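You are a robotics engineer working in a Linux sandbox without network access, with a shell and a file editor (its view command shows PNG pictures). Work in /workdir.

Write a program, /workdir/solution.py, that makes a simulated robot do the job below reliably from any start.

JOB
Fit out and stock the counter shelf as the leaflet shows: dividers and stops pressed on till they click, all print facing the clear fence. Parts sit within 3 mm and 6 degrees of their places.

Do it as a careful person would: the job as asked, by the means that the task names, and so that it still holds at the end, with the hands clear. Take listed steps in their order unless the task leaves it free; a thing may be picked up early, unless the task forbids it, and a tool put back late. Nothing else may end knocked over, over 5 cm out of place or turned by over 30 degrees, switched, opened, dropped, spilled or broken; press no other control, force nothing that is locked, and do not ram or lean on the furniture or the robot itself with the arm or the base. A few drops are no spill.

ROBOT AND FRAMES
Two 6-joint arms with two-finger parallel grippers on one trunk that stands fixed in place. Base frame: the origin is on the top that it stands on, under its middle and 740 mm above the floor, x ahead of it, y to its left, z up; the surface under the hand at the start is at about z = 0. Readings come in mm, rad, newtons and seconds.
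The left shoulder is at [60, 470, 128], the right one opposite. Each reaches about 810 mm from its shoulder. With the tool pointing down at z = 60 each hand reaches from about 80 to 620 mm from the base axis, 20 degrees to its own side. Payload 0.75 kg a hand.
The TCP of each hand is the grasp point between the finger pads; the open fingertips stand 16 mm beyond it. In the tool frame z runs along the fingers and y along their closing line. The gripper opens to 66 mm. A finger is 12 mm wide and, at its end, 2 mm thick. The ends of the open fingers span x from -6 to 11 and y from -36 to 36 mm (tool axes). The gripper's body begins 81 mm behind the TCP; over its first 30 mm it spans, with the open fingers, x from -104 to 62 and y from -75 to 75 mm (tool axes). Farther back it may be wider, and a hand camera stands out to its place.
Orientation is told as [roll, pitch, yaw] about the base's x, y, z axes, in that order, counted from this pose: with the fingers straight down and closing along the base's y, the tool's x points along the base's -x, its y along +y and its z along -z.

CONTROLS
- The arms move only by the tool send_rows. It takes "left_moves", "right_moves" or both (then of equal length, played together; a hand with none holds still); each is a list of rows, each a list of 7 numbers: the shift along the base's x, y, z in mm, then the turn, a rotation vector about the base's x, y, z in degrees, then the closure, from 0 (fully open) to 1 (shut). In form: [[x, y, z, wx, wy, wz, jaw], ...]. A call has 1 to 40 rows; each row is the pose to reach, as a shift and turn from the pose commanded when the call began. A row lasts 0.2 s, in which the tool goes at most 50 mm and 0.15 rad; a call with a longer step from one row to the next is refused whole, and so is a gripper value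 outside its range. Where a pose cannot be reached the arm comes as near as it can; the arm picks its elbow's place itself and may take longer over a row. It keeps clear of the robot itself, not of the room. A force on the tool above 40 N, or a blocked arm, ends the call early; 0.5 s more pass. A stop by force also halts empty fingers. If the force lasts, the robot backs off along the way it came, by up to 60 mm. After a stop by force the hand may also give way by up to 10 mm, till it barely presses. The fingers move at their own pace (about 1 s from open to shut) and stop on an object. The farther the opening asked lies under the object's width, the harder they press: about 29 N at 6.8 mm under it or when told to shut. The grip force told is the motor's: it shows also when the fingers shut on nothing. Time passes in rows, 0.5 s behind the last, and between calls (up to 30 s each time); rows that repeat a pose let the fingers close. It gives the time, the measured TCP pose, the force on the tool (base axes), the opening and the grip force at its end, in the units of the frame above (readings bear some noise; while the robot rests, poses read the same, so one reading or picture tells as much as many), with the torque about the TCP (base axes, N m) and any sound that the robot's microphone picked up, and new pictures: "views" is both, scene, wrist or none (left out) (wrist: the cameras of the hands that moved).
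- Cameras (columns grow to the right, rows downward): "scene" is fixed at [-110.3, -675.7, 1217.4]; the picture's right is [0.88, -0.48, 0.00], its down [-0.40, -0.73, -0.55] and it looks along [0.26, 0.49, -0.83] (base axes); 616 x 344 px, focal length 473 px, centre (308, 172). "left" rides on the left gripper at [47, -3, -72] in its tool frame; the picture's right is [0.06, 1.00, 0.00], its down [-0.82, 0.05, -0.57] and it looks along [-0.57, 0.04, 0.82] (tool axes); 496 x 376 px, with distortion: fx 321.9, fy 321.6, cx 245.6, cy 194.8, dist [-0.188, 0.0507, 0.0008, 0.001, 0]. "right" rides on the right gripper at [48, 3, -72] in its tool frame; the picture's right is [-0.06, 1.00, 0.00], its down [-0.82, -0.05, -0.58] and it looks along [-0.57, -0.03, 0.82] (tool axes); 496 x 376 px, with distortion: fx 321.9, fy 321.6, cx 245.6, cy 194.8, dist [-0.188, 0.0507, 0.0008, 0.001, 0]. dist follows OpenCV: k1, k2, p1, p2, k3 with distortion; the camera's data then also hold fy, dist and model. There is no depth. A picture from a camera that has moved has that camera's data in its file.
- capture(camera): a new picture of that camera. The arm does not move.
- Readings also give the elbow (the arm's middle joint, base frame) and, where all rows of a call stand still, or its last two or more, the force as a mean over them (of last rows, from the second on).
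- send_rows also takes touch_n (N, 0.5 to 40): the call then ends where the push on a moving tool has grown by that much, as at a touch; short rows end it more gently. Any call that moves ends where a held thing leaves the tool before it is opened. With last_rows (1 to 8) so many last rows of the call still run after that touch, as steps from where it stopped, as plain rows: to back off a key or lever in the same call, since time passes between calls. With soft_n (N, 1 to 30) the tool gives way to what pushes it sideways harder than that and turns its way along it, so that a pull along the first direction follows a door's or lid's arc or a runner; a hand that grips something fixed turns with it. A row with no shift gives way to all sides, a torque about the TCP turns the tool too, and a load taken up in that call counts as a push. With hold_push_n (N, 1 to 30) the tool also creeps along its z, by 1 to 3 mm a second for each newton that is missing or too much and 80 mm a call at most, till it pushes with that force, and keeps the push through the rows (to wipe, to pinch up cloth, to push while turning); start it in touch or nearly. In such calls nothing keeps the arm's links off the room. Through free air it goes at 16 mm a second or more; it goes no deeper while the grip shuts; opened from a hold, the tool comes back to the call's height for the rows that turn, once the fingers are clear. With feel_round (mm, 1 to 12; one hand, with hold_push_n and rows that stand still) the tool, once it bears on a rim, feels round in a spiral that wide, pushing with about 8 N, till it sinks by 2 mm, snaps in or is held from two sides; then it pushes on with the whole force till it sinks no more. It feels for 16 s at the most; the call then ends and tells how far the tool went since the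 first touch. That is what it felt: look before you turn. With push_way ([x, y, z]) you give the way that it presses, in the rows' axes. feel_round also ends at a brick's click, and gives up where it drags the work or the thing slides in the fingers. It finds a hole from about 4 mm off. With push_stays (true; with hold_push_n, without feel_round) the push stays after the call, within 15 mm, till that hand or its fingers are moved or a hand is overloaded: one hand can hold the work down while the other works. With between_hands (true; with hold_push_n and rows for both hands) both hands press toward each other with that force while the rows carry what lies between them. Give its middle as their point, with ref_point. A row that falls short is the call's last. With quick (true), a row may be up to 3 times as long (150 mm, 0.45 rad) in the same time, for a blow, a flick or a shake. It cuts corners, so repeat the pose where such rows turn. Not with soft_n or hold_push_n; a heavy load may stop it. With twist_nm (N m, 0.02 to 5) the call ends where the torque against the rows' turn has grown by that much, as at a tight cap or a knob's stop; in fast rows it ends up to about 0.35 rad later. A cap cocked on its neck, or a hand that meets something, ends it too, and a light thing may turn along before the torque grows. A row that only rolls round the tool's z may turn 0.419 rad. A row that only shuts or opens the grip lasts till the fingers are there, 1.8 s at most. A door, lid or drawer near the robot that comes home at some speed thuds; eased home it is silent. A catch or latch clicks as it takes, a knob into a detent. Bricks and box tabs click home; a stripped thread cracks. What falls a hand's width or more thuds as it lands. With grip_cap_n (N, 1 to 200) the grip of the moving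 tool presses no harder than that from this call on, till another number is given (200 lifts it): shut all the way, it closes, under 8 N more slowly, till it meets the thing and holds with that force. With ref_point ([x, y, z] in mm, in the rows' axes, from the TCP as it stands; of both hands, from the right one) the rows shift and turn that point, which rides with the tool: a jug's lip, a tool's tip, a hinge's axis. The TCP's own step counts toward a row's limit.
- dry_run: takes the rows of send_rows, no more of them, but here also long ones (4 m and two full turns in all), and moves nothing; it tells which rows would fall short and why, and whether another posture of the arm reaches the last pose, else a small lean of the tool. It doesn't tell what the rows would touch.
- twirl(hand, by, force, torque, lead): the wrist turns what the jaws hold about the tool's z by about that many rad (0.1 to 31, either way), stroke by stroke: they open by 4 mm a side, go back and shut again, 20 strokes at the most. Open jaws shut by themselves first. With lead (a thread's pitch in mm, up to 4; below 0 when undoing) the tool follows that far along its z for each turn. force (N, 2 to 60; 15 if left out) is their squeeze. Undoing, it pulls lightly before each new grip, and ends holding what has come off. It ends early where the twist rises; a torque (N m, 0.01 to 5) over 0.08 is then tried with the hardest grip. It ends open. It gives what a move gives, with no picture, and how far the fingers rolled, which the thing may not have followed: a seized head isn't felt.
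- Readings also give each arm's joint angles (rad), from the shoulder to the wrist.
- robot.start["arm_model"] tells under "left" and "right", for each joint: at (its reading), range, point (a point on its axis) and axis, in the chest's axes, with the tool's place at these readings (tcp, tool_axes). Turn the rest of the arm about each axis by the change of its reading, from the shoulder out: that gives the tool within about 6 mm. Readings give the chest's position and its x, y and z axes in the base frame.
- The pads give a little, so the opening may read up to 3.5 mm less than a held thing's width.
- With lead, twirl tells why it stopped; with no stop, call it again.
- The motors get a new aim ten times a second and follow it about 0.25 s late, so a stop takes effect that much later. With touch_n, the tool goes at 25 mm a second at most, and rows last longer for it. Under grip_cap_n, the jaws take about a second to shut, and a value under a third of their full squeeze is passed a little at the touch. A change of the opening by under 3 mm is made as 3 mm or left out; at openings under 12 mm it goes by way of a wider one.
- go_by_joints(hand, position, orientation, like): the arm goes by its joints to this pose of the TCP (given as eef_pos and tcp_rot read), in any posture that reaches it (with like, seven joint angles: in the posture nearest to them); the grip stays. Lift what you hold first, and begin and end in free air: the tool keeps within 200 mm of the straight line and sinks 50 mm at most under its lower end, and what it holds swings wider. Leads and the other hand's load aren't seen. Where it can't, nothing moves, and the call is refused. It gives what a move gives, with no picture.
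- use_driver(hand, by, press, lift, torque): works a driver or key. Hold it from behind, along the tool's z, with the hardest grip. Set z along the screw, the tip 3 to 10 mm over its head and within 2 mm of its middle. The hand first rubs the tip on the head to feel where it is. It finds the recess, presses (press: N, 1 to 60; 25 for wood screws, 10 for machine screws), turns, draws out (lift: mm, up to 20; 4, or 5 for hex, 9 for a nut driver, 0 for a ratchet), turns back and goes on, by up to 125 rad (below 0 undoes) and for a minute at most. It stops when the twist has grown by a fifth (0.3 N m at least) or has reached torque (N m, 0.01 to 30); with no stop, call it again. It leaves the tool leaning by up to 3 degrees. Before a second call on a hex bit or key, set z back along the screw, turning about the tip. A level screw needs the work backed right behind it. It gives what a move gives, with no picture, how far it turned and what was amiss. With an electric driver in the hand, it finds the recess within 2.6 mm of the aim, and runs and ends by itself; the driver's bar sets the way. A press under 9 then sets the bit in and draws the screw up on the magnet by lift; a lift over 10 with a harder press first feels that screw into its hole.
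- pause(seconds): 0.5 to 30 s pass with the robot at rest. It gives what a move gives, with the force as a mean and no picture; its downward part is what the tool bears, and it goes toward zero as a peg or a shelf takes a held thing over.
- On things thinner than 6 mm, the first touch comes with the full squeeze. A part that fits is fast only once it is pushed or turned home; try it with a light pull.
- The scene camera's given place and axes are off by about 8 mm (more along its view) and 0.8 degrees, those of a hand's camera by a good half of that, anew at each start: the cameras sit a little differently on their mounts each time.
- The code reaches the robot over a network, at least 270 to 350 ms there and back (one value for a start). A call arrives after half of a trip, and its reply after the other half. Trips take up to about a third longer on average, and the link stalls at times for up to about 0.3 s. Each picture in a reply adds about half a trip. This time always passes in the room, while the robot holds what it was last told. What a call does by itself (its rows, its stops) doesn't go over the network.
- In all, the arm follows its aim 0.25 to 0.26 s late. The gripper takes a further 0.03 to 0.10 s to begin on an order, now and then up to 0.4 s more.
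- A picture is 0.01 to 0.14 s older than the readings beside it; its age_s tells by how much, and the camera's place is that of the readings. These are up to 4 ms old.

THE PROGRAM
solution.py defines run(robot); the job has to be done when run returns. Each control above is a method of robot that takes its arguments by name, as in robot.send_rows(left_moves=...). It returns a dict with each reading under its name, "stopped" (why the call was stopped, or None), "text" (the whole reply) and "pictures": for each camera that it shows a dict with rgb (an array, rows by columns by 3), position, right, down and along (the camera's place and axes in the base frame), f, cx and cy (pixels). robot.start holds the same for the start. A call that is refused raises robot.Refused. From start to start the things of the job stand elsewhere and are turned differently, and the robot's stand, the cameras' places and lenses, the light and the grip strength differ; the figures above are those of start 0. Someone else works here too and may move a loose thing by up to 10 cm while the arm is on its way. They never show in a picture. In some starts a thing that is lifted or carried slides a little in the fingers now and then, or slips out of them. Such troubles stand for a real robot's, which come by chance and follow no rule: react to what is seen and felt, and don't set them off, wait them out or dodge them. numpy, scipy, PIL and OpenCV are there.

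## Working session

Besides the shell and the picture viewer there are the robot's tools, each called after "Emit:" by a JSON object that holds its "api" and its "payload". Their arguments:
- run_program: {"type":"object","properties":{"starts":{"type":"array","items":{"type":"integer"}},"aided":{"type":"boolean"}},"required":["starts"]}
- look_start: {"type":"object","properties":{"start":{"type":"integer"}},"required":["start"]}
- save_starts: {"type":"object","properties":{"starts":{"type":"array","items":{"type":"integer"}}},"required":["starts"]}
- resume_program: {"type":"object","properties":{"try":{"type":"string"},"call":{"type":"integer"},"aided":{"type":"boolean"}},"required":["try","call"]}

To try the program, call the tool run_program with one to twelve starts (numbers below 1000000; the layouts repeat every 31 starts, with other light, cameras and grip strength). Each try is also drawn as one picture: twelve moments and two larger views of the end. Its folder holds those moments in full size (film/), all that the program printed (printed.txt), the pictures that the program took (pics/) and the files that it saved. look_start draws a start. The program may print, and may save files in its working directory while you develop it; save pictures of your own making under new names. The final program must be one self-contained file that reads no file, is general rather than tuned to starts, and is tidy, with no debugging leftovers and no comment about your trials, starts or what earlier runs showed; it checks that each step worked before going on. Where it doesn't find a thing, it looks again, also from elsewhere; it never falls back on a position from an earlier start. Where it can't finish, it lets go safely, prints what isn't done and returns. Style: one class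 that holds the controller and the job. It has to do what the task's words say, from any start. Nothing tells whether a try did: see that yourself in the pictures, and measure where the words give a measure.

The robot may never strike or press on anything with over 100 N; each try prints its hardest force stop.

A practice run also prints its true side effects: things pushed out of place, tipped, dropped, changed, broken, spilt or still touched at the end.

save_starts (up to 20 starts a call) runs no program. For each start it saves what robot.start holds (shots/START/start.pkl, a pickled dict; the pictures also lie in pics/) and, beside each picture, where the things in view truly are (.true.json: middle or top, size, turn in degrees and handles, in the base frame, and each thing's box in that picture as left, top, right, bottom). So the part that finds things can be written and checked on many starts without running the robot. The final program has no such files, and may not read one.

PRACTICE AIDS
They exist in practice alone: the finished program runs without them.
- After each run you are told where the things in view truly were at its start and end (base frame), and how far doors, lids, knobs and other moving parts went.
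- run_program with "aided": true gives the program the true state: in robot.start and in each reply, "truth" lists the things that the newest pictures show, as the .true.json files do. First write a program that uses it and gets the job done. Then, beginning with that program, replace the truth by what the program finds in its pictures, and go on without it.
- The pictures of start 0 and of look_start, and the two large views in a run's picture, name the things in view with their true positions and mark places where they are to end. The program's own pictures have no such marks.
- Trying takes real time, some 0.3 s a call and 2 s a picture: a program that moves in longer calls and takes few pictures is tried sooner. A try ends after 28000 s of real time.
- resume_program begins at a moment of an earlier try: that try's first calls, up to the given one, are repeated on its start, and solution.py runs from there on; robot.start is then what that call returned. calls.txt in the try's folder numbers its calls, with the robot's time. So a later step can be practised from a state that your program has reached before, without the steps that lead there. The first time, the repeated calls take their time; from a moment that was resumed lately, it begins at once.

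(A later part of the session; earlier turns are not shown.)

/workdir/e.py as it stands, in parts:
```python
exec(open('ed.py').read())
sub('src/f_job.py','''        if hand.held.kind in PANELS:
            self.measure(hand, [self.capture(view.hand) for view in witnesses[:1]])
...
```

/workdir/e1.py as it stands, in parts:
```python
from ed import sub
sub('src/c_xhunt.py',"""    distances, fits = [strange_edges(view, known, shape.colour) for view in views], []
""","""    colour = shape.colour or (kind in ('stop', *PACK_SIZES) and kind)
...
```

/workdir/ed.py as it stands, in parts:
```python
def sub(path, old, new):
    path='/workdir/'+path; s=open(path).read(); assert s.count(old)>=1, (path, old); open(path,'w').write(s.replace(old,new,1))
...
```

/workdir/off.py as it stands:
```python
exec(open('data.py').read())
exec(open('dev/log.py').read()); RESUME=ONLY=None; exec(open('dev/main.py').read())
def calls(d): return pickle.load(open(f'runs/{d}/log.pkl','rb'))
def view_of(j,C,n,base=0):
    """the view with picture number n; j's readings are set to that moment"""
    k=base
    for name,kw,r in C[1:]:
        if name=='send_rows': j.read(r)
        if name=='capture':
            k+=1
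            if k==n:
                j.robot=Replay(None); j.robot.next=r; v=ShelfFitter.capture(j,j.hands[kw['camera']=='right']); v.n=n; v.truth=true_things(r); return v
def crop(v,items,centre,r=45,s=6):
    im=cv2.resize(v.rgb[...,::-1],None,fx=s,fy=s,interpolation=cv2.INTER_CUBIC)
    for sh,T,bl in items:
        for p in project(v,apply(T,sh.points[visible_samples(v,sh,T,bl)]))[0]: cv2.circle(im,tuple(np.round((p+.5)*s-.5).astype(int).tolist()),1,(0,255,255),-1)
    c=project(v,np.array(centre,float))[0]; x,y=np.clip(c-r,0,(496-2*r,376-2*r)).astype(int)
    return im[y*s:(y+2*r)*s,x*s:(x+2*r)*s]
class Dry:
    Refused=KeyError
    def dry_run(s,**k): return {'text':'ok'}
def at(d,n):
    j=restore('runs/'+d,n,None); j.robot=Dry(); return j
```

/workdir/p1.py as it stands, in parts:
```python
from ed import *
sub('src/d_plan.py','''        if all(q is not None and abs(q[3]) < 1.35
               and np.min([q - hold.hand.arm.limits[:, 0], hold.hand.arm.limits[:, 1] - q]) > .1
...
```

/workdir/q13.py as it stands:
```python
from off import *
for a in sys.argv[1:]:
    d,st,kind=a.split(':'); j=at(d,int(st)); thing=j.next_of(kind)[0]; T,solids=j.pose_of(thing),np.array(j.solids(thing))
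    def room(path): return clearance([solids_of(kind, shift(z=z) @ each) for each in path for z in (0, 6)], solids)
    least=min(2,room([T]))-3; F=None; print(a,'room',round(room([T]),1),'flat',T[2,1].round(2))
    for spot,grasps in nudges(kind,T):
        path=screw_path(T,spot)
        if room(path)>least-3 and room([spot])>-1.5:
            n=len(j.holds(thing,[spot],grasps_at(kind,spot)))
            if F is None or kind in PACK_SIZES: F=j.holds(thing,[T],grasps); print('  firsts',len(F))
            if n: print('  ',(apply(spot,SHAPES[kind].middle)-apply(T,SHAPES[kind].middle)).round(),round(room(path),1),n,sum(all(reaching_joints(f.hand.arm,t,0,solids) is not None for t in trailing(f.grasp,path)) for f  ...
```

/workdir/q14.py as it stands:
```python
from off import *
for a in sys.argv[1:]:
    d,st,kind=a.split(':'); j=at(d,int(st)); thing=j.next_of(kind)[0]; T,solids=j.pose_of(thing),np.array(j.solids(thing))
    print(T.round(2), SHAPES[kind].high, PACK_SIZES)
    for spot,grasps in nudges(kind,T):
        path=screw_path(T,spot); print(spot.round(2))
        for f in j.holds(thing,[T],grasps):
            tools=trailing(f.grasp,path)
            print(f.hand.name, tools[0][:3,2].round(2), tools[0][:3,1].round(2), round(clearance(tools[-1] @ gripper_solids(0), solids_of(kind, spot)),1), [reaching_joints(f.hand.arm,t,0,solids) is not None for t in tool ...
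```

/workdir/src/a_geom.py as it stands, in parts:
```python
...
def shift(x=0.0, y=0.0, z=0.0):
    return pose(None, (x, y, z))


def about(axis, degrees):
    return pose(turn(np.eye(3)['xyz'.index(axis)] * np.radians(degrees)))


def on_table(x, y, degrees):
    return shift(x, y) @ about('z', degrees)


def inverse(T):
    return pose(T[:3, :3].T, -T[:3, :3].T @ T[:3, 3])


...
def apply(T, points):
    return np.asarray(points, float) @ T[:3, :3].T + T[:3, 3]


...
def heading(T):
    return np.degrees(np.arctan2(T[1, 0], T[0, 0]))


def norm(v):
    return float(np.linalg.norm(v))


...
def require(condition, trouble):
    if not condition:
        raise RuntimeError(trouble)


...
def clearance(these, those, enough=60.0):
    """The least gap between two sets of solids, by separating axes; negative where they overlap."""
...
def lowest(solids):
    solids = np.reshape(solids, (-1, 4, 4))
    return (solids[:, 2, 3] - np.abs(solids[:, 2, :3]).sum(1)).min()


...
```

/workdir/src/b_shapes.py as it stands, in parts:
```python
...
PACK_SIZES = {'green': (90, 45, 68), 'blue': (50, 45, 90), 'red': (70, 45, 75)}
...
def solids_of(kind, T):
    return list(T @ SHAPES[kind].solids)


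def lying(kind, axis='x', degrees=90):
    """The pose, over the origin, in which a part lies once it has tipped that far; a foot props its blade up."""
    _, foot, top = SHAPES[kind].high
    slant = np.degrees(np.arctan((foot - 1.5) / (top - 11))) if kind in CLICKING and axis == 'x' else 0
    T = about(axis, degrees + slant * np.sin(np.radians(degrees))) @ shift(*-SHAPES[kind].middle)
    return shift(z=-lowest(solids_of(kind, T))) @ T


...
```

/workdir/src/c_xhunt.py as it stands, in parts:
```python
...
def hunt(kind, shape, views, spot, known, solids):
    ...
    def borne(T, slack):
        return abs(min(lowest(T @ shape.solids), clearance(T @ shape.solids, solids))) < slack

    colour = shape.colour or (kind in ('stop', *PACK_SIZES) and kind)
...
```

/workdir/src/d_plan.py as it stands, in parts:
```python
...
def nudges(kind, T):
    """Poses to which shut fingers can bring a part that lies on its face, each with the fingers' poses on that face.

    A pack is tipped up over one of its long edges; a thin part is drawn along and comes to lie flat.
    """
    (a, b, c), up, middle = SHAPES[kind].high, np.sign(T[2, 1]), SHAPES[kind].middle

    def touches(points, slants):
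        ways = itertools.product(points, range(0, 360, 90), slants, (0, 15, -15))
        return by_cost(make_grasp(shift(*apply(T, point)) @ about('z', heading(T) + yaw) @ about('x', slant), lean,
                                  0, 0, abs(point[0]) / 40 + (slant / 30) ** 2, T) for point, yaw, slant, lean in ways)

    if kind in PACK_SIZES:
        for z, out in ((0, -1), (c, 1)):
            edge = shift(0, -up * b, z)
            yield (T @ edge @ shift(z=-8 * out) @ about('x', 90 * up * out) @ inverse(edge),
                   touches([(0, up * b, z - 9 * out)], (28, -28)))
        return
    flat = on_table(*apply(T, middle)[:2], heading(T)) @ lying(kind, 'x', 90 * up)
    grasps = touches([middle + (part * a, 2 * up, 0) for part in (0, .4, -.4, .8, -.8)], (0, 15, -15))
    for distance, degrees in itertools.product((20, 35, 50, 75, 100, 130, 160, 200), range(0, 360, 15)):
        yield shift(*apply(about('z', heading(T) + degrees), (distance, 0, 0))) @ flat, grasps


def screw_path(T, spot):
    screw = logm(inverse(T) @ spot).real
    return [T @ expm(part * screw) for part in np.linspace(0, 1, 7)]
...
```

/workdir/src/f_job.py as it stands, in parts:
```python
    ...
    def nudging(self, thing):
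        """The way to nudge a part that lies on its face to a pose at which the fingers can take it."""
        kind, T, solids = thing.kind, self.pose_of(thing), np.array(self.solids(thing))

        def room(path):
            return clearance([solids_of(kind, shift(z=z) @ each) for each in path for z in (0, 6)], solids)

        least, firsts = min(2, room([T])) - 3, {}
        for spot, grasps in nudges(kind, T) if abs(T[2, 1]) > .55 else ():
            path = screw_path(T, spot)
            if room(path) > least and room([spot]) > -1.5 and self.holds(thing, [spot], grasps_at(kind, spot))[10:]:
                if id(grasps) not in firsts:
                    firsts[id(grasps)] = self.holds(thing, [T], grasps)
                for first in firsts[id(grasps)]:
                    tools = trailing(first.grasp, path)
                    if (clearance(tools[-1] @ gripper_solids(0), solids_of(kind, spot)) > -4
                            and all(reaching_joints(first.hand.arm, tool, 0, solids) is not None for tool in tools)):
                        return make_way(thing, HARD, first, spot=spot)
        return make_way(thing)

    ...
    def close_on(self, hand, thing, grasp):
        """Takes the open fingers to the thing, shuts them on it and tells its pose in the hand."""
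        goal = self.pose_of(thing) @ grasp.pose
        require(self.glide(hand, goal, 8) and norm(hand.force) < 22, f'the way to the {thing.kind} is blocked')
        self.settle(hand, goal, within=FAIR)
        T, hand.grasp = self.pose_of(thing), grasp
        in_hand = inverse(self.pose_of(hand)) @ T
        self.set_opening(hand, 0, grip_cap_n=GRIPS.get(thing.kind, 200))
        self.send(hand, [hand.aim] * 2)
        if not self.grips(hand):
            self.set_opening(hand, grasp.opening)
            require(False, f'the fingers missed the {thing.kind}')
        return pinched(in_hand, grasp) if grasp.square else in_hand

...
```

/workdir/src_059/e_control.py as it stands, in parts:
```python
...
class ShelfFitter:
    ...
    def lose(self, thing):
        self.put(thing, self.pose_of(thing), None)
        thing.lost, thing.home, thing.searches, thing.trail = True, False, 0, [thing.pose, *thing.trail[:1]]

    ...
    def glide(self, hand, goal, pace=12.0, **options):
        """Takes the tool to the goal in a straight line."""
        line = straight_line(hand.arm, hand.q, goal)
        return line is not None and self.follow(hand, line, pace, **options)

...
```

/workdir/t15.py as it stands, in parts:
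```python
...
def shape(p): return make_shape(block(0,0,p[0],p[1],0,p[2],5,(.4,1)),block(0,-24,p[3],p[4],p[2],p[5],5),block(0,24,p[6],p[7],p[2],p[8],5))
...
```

```bash
cd /workdir && grep -l "is blocked" runs/0[4-6]*/say.txt | while read f; do echo $f $(grep -c "way to the .* is blocked" $f) $(grep -c "fingers missed" $f); done; grep -c "fingers missed" runs/0[4-6]*/say.txt | grep -v ":0"; grep -n "holder" src/b_shapes.py | head; sed -n '/^def holder/,/^$/p' src/b_shapes.py
```

```text
runs/041_start15/say.txt 3 0
runs/046_start94/say.txt 1 0
runs/055_start158/say.txt 0 0
runs/057_start158/say.txt 0 0
runs/058_start163/say.txt 1 0
runs/061_start198/say.txt 1 0
runs/069_start4/say.txt 11 0
runs/041_start16/say.txt:2
runs/048_start115/say.txt:2
runs/048_start98/say.txt:4
runs/051_start122/say.txt:1
runs/051_start125/say.txt:1
runs/051_start129/say.txt:12
runs/065_start207/say.txt:1
runs/065_start210/say.txt:1
runs/065_start213/say.txt:1
118:# The holder's frame: x along it, y from its fence to its header, z up from the table.
129:    'holder': make_shape(block(0, 0, 144.8, 37.3, 0, HOLDER_FLOOR, 5, (.4, 1)),
156:RESTS = {'shelf': [np.eye(4)], 'holder': [np.eye(4)],
```

```bash
cd /workdir && sed -n 118,135p src/b_shapes.py; python3 - <<'E'
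from ed import sub
sub('src/c_xhunt.py','''        return abs(min(lowest(T @ shape.solids), clearance(T @ shape.solids, solids))) < slack
''','''        gap = clearance(T @ shape.solids, solids)
        return abs(min(lowest(T @ shape.solids), max(gap, gap / 2.5) if kind in PACK_SIZES else gap)) < slack
''')
sub('src/f_job.py','''        require(self.glide(hand, goal, 8) and norm(hand.force) < 22, f'the way to the {thing.kind} is blocked')
''','''        free = self.glide(hand, goal, 8) and norm(hand.force) < 22
        if not free and thing.base is None and thing is not self.shelf:
            self.lose(thing)
        require(free, f'the way to the {thing.kind} is blocked')
''')
E
./mk.sh "('069_start4',211)" "('green',)"
```

```text
# The holder's frame: x along it, y from its fence to its header, z up from the table.
HOLDER_FLOOR, HOLDER_SLOTS = 8.0, 24.0
PACK_SIZES = {'green': (90, 45, 68), 'blue': (50, 45, 90), 'red': (70, 45, 75)}
PRINTED, CLICKING, PANELS = (*PACK_SIZES, 'header'), ('stop', 'divider'), ('fence', 'header')

SHAPES = {
    'shelf': make_shape(block(0, 0, 148.2, 78.2, 3, DECK, 5, (.3, 1)),
                        slot(FENCE_Y, 139.7, 6.4, DECK, 28, 136, 2.95, 5),
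                        slot(HEADER_Y, 94.4, 6.4, DECK, 38, 90.9, 2.8, 5),
                        *[peg(x, 0, 2.85, 45, 4) for x in RAILS],
                        *[peg(x, STUD_Y, 11.8, 4.15, 3) for x in STUDS]),
    'holder': make_shape(block(0, 0, 144.8, 37.3, 0, HOLDER_FLOOR, 5, (.4, 1)),
                         block(0, -HOLDER_SLOTS, 140.5, 7, HOLDER_FLOOR, 24.4, 5),
                         block(0, HOLDER_SLOTS, 95.5, 7, HOLDER_FLOOR, 24.4, 5)),
    'stop': make_shape(block(0, 0, 16, 8.2, 0, 11, 2), blade(16, 11, 42, 8, 2)),
    'divider': make_shape(block(0, 0, 48.9, 7, 0, 10.8, 3, .7), blade(54, 10.8, 55, 12.2, 3, 'band')),
    'fence': make_shape(strip(135, 1.9, 34)),
    'header': make_shape(block(0, 0, 90, 2, 0, 135, 4)),
2663 lines
```

Emit:
{"api": "resume_program", "payload": {"try": "069_start4", "call": 211, "aided": true}}

```text
start 4: the program ran to its end; ended at 1294 s after 383 calls; force stops 0; side effects: none; picture: runs/070_start4/film.png
truly, at the start (base frame, mm): counter shelf middle [260.0, 0.0, 19.0], turned -90.0 degrees; front fence middle [414.0, -216.0, 25.0], turned -90.0 degrees; header board middle [462.0, -216.0, 76.0], turned -90.0 degrees; dish bar pack middle [346.0, -312.0, 34.0], turned 113.0 degrees; freshener pack middle [116.0, -179.0, 45.0], turned 161.0 degrees; rose soap pack middle [304.0, -202.0, 38.0], turned -175.0 degrees; lane divider middle [161.0, 215.0, 28.0], turned -88.0 degrees; lane divider middle [244.0, 253.0, 28.0], turned -92.0 degrees; lane divider middle [242.0, 304.0, 28.0], turned -96.0 degrees; lane divider middle [247.0, 383.0, 28.0], turned -81.0 degrees; back stop middle [470.0, 159.0, 6.0], turned 87.0 degrees; back stop middle [97.0, 264.0, 6.0], turned 84.0 degrees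; back stop middle [385.0, 183.0, 6.0], turned -145.0 degrees; panel holder middle [438.0, -216.0, 13.0], turned -90.0 degrees; counter shelf leaflet middle [612.0, 118.0, 133.0], turned -91.0 degrees; figure three tile middle [345.0, 493.0, 35.0], turned -90.0 degrees
truly, at the end (base frame, mm): counter shelf middle [260.0, 0.0, 19.0], turned -90.0 degrees; front fence middle [415.0, -216.0, 25.0], turned -90.0 degrees; header board middle [463.0, -216.0, 76.0], turned -90.0 degrees; dish bar pack middle [353.0, -259.0, 27.0], turned 64.0 degrees; freshener pack middle [227.0, -10.0, 63.0], turned -90.0 degrees; rose soap pack middle [227.0, -88.0, 56.0], turned -90.0 degrees; lane divider middle [161.0, 215.0, 28.0], turned -88.0 degrees; lane divider middle [244.0, 253.0, 28.0], turned -92.0 degrees; lane divider middle [242.0, 304.0, 28.0], turned -96.0 degrees; lane divider middle [247.0, 383.0, 28.0], turned -81.0 degrees; back stop middle [470.0, 159.0, 6.0], turned 87.0 degrees; back stop middle [97.0, 264.0, 6.0], turned 84.0 degrees; back stop middle [385.0, 183.0, 6.0], turned -145.0 degrees; figure one tile middle [345.0, 541.0, 35.0], turned -90.0 degrees; figure three tile middle [345.0, 493.0, 35.0], turned -90.0 degrees; figure four tile middle [275.0, 517.0, 35.0], turned -90.0 degrees
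Trouble: a green was not found.
Trouble: the way to the green is blocked.
Trouble: there is no way to bring the green to its place.
Trouble: there is no way to bring the green to its place.
Trouble: there is no way to bring the green to its place.
Trouble: there is no way to bring the green to its place.
Trouble: there is no way to bring the green to its place.
Trouble: there is no way to bring the green to its place.
Trouble: there is no way to bring the green to its place.
Trouble: there is no way to bring the green to its place.
Trouble: there is no way to bring the green to its place.
Trouble: there is no way to bring the green to its place.
Trouble: there is no way to bring the green to its place.
Not done: 3 x stop, 4 x divider, 1 x fence, 1 x green, 1 x header.
```

```bash
cd /workdir; grep -vE "glide|settle|measure|register|press" runs/070_start4/say.txt | cut -c1-230 | head -70
```

```text
survey() #211 t488 r0
== green #211
  TROUBLE a green was not found
recover() #211 t488 r0
  search_again(green) #211 t488 r0
    refit green v124r 0.42/197 [10.  -2.7  0.8] [ 0.3  1.2 -0.7] 
== green #308
  read_print(green) #308 t721 r61
    refit green v125r 0.56/166 [-11.2   1.5  -6.9] [ 0.6 -1.   1.9] 
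    print green -0.50
    refit green v126r 0.50/173 [ 0.  -0.6 -4.6] [ 0.6  0.5 -0.3] 
    print green -0.06
    refit green v127l 0.58/204 [ 6.7 -0.   2.4] [-0.1  0.6 -1.2] 
    print green -0.61
plan(green) -> way(25.3 rightg(x0 c0.4) spot[420   0  68])
pick_up(right green g(x0 c0.4)) #329 t748 r85
  refit green v128r 0.66/68 [-6.3 -3.7  1.3] [-0.3  0.1 -0.6] 
  refit green v129r 0.65/72 [-0.5 -0.7  0.6] [-0.3  0.1 -0. ] 
  TROUBLE the way to the green is blocked
recover() #336 t782 r91
  search_again(green) #338 t785 r92
    hunt hunt130.pkl green [ 357.  -262.6    0. ] 10s [([352.0, -259.0, 27.0], 97, np.float64(0.76), 541), ([352.0, -259.0, 27.0], 97, np.float64(0.76), 541), ([352.0, -259.0, 27.0], 97, np.float64(0.76), 541)] TRUE [([353.0, -259
    refit green v133r 0.91/200 [-1.4 -0.8 -0.9] [0.3 0.3 0.3] 
  search_again() -> True
== green #347
  read_print(green) #347 t826 r114
    refit green v134r 0.86/166 [0.8 0.9 1.1] [-0.2  0.3 -0.3] 
    print green 0.50
  TROUBLE there is no way to bring the green to its place
recover() #367 t832 r121
  search_again(green) #367 t832 r121
    hunt hunt135.pkl green [ 350.2 -267.     0. ] 11s [([351.0, -259.0, 27.0], 82, np.float64(0.78), 464), ([351.0, -259.0, 27.0], 82, np.float64(0.78), 463), ([351.0, -259.0, 27.0], 82, np.float64(0.78), 463)] TRUE [([353.0, -259
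    refit green v138r 0.90/199 [-0.9 -0.7  0.2] [-0.1  0.2  0.2] 
  search_again() -> True
== green #375
  read_print(green) #375 t871 r141
    refit green v139r 0.87/166 [0.7 0.3 0.2] [-0.   0.3 -0.1] 
    print green 0.50
  TROUBLE there is no way to bring the green to its place
recover() #395 t877 r148
  search_again(green) #395 t877 r148
    hunt hunt140.pkl green [ 350.9 -259.3    0. ] 9s [([351.0, -259.0, 27.0], 82, np.float64(0.76), 463), ([351.0, -259.0, 27.0], 82, np.float64(0.76), 463), ([351.0, -259.0, 27.0], 82, np.float64(0.76), 463)] TRUE [([353.0, -259.
    refit green v143r 0.90/199 [-1.9 -1.  -0.5] [ 0.1 -0.   0.2] 
  search_again() -> True
== green #403
  read_print(green) #403 t915 r167
    refit green v144r 0.85/166 [1.3 1.  1.3] [ 0.1  0.1 -0.2] 
    print green 0.50
  TROUBLE there is no way to bring the green to its place
recover() #420 t921 r173
  search_again(green) #420 t921 r173
    hunt hunt145.pkl green [ 351.3 -259.9    0. ] 10s [([351.0, -260.0, 27.0], 82, np.float64(0.77), 463), ([351.0, -260.0, 27.0], 82, np.float64(0.77), 463), ([351.0, -260.0, 27.0], 82, np.float64(0.77), 463)] TRUE [([353.0, -259
    refit green v148r 0.91/200 [-1.1 -0.7 -0.1] [-0.   0.   0.2] 
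  search_again() -> True
== green #428
  read_print(green) #428 t958 r192
    refit green v149r 0.85/164 [0.7 0.8 0.7] [-0.1  0.3 -0.1] 
    print green 0.50
  TROUBLE there is no way to bring the green to its place
recover() #445 t964 r198
  search_again(green) #445 t964 r198
    hunt hunt150.pkl green [ 351.  -259.4    0. ] 10s [([352.0, -259.0, 27.0], 82, np.float64(0.8), 490), ([351.0, -259.0, 27.0], 82, np.float64(0.81), 462), ([351.0, -259.0, 27.0], 82, np.float64(0.81), 462)] TRUE [([353.0, -259.
    refit green v153r 0.90/200 [-1.  -0.7 -0.3] [0.  0.1 0.2] 
  search_again() -> True
== green #453
  read_print(green) #453 t1002 r217
    refit green v154r 0.85/164 [0.6 0.6 0.7] [-0.4  0.2 -0.2] 
    print green 0.50
  TROUBLE there is no way to bring the green to its place
recover() #470 t1007 r224
```

```bash
cd /workdir && python3 q13.py 070_start4:375:green;  python3 q14.py 070_start4:375:green
```

```text
070_start4:375:green room -0.4 flat -0.99
  firsts 14
   [-44.  22.   5.] -0.4 133 9
[[   0.4    0.1   -0.9  380.8]
 [   0.9   -0.1    0.4 -274.9]
 [   0.    -1.    -0.1   31.3]
 [   0.     0.     0.     1. ]] [44.8 22.3 67.7] {'green': (90, 45, 68), 'blue': (50, 45, 90), 'red': (70, 45, 75)}
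[[   0.4   -0.9   -0.1  396.1]
 [   0.9    0.4    0.1 -282.3]
 [   0.    -0.1    1.    11. ]
 [   0.     0.     0.     1. ]]
right [ 0.4 -0.2 -0.9] [-0.8  0.4 -0.5] -31.2 [True, True, True, True, False, False, False] [ 415. -292.   23.]
right [-0.2 -0.4 -0.9] [-0.4 -0.8  0.5] -24.4 [True, False, False, False, False, False, False] [ 415. -292.   23.]
right [ 0.2  0.4 -0.9] [-0.4 -0.8 -0.5] -24.6 [True, True, True, True, False, False, False] [ 415. -292.   23.]
right [ 0.2  0.4 -0.9] [0.4 0.8 0.5] -17.5 [True, True, True, True, False, False, False] [ 415. -292.   23.]
right [ 0.3 -0.4 -0.8] [-0.8  0.4 -0.5] -32.3 [True, True, True, True, False, False, False] [ 415. -292.   23.]
right [ 0.5  0.  -0.8] [-0.8  0.4 -0.5] -32.8 [True, True, True, True, False, False, False] [ 415. -292.   23.]
right [ 0.  -0.5 -0.8] [-0.4 -0.8  0.5] -28.9 [True, True, True, False, False, False, False] [ 415. -292.   23.]
right [ 0.4  0.3 -0.8] [-0.4 -0.8 -0.5] -28.9 [True, True, True, True, False, False, False] [ 415. -292.   23.]
right [-0.3  0.4 -0.8] [ 0.8 -0.4 -0.5] -4.3 [True, False, False, False, False, False, False] [ 415. -292.   23.]
right [-0.   0.5 -0.8] [0.4 0.8 0.5] -6.7 [True, True, True, False, False, False, False] [ 415. -292.   23.]
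right [ 0.4  0.3 -0.8] [0.4 0.8 0.5] -27.7 [True, True, True, True, False, False, False] [ 415. -292.   23.]
right [ 0.  -0.5 -0.8] [ 0.4  0.8 -0.5] -27.6 [True, True, False, False, False, False, False] [ 415. -292.   23.]
[[   0.4    0.9    0.1  302.4]
 [   0.9   -0.4   -0.1 -236.8]
 [   0.     0.1   -1.    65.8]
 [   0.     0.     0.     1. ]]
right [ 0.4 -0.2 -0.9] [-0.8  0.4 -0.5] -9.0 [True, True, True, True, True, True, False] [ 289. -230.    5.]
right [-0.2 -0.4 -0.9] [-0.4 -0.8  0.5] -26.0 [True, True, True, True, True, False, False] [ 289. -230.    5.]
right [ 0.2  0.4 -0.9] [-0.4 -0.8 -0.5] -25.9 [True, True, True, True, True, True, True] [ 289. -230.    5.]
right [ 0.2  0.4 -0.9] [0.4 0.8 0.5] -27.7 [True, True, True, True, True, True, True] [ 289. -230.    5.]
right [-0.3  0.4 -0.8] [-0.8  0.4  0.5] -30.8 [True, True, True, True, True, True, True] [ 289. -230.    5.]
right [ 0.3 -0.4 -0.8] [-0.8  0.4 -0.5] -12.0 [True, True, True, False, False, False, False] [ 289. -230.    5.]
right [ 0.5  0.  -0.8] [-0.8  0.4 -0.5] -11.3 [True, True, True, True, True, True, True] [ 289. -230.    5.]
right [ 0.  -0.5 -0.8] [-0.4 -0.8  0.5] -16.2 [True, False, False, False, False, False, False] [ 289. -230.    5.]
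right [-0.4 -0.3 -0.8] [-0.4 -0.8  0.5] -33.0 [True, True, True, True, True, True, True] [ 289. -230.    5.]
right [ 0.4  0.3 -0.8] [-0.4 -0.8 -0.5] -16.2 [True, True, True, True, True, True, True] [ 289. -230.    5.]
right [-0.3  0.4 -0.8] [ 0.8 -0.4 -0.5] -31.4 [True, True, True, True, True, True, True] [ 289. -230.    5.]
right [-0.   0.5 -0.8] [0.4 0.8 0.5] -36.2 [True, True, True, True, True, True, True] [ 289. -230.    5.]
right [ 0.4  0.3 -0.8] [0.4 0.8 0.5] -22.4 [True, True, True, True, True, True, False] [ 289. -230.    5.]
right [ 0.  -0.5 -0.8] [ 0.4  0.8 -0.5] -22.5 [True, True, True, True, True, True, True] [ 289. -230.    5.]
```

```bash
cd /workdir && python3 - <<'E'
from ed import sub
sub('src/d_plan.py','''    if kind in PACK_SIZES:
        for z, out in ((0, -1), (c, 1)):
            edge = shift(0, -up * b, z)
            yield (T @ edge @ shift(z=-8 * out) @ about('x', 90 * up * out) @ inverse(edge),
                   touches([(0, up * b, z - 9 * out)], (28, -28)))
        return
    flat = on_table(*apply(T, middle)[:2], heading(T)) @ lying(kind, 'x', 90 * up)
''','''    flat = on_table(*apply(T, middle)[:2], heading(T)) @ lying(kind, 'x', 90 * up)
    if kind in PACK_SIZES:
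        for z, out in ((0, -1), (c, 1)):
            edge = shift(0, -up * b, z)
            yield (flat @ edge @ shift(z=-8 * out) @ about('x', 90 * up * out) @ inverse(edge),
                   touches([(0, up * b, z - 9 * out)], (28, -28)))
        return
''')
sub('src/f_job.py','solids_of(kind, spot)) > -4','solids_of(kind, spot)) > -8')
E
./mk.sh "('070_start4',375)" "('green',)"; grep -n "def lying" -A8 src/*.py; python3 q14.py 070_start4:375:green | tail -19
```

```text
2663 lines
src/b_shapes.py:147:def lying(kind, axis='x', degrees=90):
src/b_shapes.py-148-    """The pose, over the origin, in which a part lies once it has tipped that far; a foot props its blade up."""
src/b_shapes.py-149-    _, foot, top = SHAPES[kind].high
src/b_shapes.py-150-    slant = np.degrees(np.arctan((foot - 1.5) / (top - 11))) if kind in CLICKING and axis == 'x' else 0
src/b_shapes.py-151-    T = about(axis, degrees + slant * np.sin(np.radians(degrees))) @ shift(*-SHAPES[kind].middle)
src/b_shapes.py-152-    return shift(z=-lowest(solids_of(kind, T))) @ T
src/b_shapes.py-153-
src/b_shapes.py-154-
src/b_shapes.py-155-# The poses that look different in which a thing can rest on the table; it stands in the first.
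right [ 0.  -0.5 -0.8] [ 0.4  0.8 -0.5] -28.8 [True, True, False, False, False, False, False] [ 414. -291.    9.]
[[   0.4    0.9   -0.   307.4]
 [   0.9   -0.4    0.  -239.1]
 [   0.    -0.    -1.    67.7]
 [   0.     0.     0.     1. ]]
right [ 0.4 -0.2 -0.9] [-0.8  0.4 -0.5] -3.8 [True, True, True, True, True, True, False] [ 287. -229.    9.]
right [-0.2 -0.4 -0.9] [-0.4 -0.8  0.5] -10.0 [True, True, True, True, True, True, False] [ 287. -229.    9.]
right [ 0.2  0.4 -0.9] [-0.4 -0.8 -0.5] -10.0 [True, True, True, True, True, True, True] [ 287. -229.    9.]
right [ 0.2  0.4 -0.9] [0.4 0.8 0.5] -10.0 [True, True, True, True, True, True, True] [ 287. -229.    9.]
right [-0.3  0.4 -0.8] [-0.8  0.4  0.5] -32.9 [True, True, True, True, True, True, True] [ 287. -229.    9.]
right [ 0.3 -0.4 -0.8] [-0.8  0.4 -0.5] -7.1 [True, True, True, False, False, False, False] [ 287. -229.    9.]
right [ 0.5  0.  -0.8] [-0.8  0.4 -0.5] -6.2 [True, True, True, True, True, True, True] [ 287. -229.    9.]
right [ 0.  -0.5 -0.8] [-0.4 -0.8  0.5] -9.9 [True, False, False, False, False, False, False] [ 287. -229.    9.]
right [-0.4 -0.3 -0.8] [-0.4 -0.8  0.5] -28.8 [True, True, True, True, True, True, True] [ 287. -229.    9.]
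right [ 0.4  0.3 -0.8] [-0.4 -0.8 -0.5] -9.9 [True, True, True, True, True, True, True] [ 287. -229.    9.]
right [-0.3  0.4 -0.8] [ 0.8 -0.4 -0.5] -33.6 [True, True, True, True, True, True, True] [ 287. -229.    9.]
right [-0.   0.5 -0.8] [0.4 0.8 0.5] -31.7 [True, True, True, True, True, True, True] [ 287. -229.    9.]
right [ 0.4  0.3 -0.8] [0.4 0.8 0.5] -17.0 [True, True, True, True, True, True, True] [ 287. -229.    9.]
right [ 0.  -0.5 -0.8] [ 0.4  0.8 -0.5] -17.0 [True, True, True, True, True, True, True] [ 287. -229.    9.]
```

Emit:
{"api": "resume_program", "payload": {"try": "070_start4", "call": 375, "aided": true}}

```text
start 4: the program ran to its end; ended at 1622 s after 226 calls; force stops 0; side effects: none; picture: runs/071_start4/film.png
truly, at the start (base frame, mm): counter shelf middle [260.0, 0.0, 19.0], turned -90.0 degrees; front fence middle [414.0, -216.0, 25.0], turned -90.0 degrees; header board middle [462.0, -216.0, 76.0], turned -90.0 degrees; dish bar pack middle [346.0, -312.0, 34.0], turned 113.0 degrees; freshener pack middle [116.0, -179.0, 45.0], turned 161.0 degrees; rose soap pack middle [304.0, -202.0, 38.0], turned -175.0 degrees; lane divider middle [161.0, 215.0, 28.0], turned -88.0 degrees; lane divider middle [244.0, 253.0, 28.0], turned -92.0 degrees; lane divider middle [242.0, 304.0, 28.0], turned -96.0 degrees; lane divider middle [247.0, 383.0, 28.0], turned -81.0 degrees; back stop middle [470.0, 159.0, 6.0], turned 87.0 degrees; back stop middle [97.0, 264.0, 6.0], turned 84.0 degrees; back stop middle [385.0, 183.0, 6.0], turned -145.0 degrees; panel holder middle [438.0, -216.0, 13.0], turned -90.0 degrees; counter shelf leaflet middle [612.0, 118.0, 133.0], turned -91.0 degrees; figure three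 tile middle [345.0, 493.0, 35.0], turned -90.0 degrees
truly, at the end (base frame, mm): 
Trouble: the right hand has not got through.
Trouble: the right hand has not got through.
Trouble: the right hand has not got through.
Trouble: the right hand has not got through.
Trouble: the green is not where it was.
Not done: 3 x stop, 4 x divider, 1 x fence, 1 x green, 1 x header.
```

```bash
cd /workdir; grep -vE "glide|settle|measure|register|press|print|read_" runs/071_start4/say.txt | sed -E 's/np.float64//g' | cut -c1-260 | head -50
```

```text
survey() #375 t872 r0
== green #375
    refit green v139r 0.85/165 [0.2 0.8 0.6] [-0.2  0.4 -0.2] 
plan(green) -> way(24.0 rightg(x0 c1.9) spot[ 308 -238   68])
nudge(right green g(x0 c1.9) [ 308 -238   68]) #394 t877 r8
  refit green v140r 0.92/89 [ 1.1 -0.2 -0. ] [-0.4  0.  -0.3] 
  search_again(green) #402 t906 r13
    hunt hunt141.pkl green [ 335.  -251.3    0. ] 10s [([321.0, -243.0, 35.0], 0, (0.68), 574), ([321.0, -243.0, 35.0], 0, (0.68), 574), ([379.0, -266.0, 62.0], 113, (0.3), 435)] TRUE []
    refit green v144r 0.86/204 [-0.4 -1.1 -0.4] [-0.1  0.5  0.3] 
  search_again() -> True
== green #411
    refit green v145r 0.87/204 [ 1.1 -0.6  0. ] [-0.2 -0.5  0.3] 
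plan(green) -> way(25.3 rightg(x0 c0.4) spot[420   0  68])
pick_up(right green g(x0 c0.4)) #434 t949 r57
  refit green v146r 0.91/71 [-1.7  0.1  1.2] [ 0.  -0.  -0.7] 
  refit green v147r 0.93/74 [0.3 0.6 0.6] [0.1 0.  0.1] 
set_down(right [420   0  68]) #445 t991 r64
  refit green v148r 0.89/82 [-0.2  0.1 -1.8] [ 0.  -0.1  0.1] 
== green #452
plan(green) -> way(24.7 rightg(x0 c0.4) spot[420   0  68])
pick_up(right green g(x0 c0.4)) #452 t1001 r101
  refit green v149r 0.94/70 [0.9 2.9 2.4] [-0.1  0.  -0.2] 
  refit green v150r 0.95/74 [-0.1  0.4  0.1] [-0.1  0.1 -0.1] 
set_down(right [420   0  68]) #464 t1053 r110
  send right False None None [-1.  -1.6 -2.1] OOR #465
  TROUBLE the right hand has not got through
recover() #465 t1060 r112
== green #465
plan(green) -> way(24.0 rightg(x0 c0.0) spot[420   0  68])
set_down(right [420   0  68]) #465 t1060 r144
  refit green v151r 0.86/47 [-0.1 -0.   0.4] [ 0.1 -0.1 -0.2] 
== green #472
plan(green) -> way(26.7 rightg(x0 c1.8) spot[420   0  68])
pick_up(right green g(x0 c1.8)) #472 t1102 r191
  send right False None None [-0.6 -1.2  0.1] OOR #473
  TROUBLE the right hand has not got through
recover() #473 t1138 r197
== green #473
plan(green) -> way(25.3 leftg(x0 c0.4) spot[420   0  68])
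pick_up(left green g(x0 c0.4)) #473 t1138 r232
  refit green v152l 0.90/81 [-1.  -1.2  2. ] [-0.  -0.3  0.1] 
  refit green v153l 0.91/90 [ 0.1 -0.1 -0.5] [-0.  -0.2 -0. ] 
set_down(left [420   0  68]) #485 t1193 r242
  refit green v154l 0.90/56 [ 0.  -0.4  1.1] [ 0.3 -0.2 -0.1] 
== green #493
plan(green) -> way(24.4 rightg(x0 c0.4) spot[ 210 -210   68])
pick_up(right green g(x0 c0.4)) #493 t1212 r281
  refit green v155r 0.92/72 [1.1 2.7 2.3] [-0.   0.1 -0.2] 
  refit green v156r 0.91/74 [-0.  -0.1  0.1] [ 0.   0.1 -0.1] 
set_down(right [ 210 -210   68]) #511 t1273 r293
```

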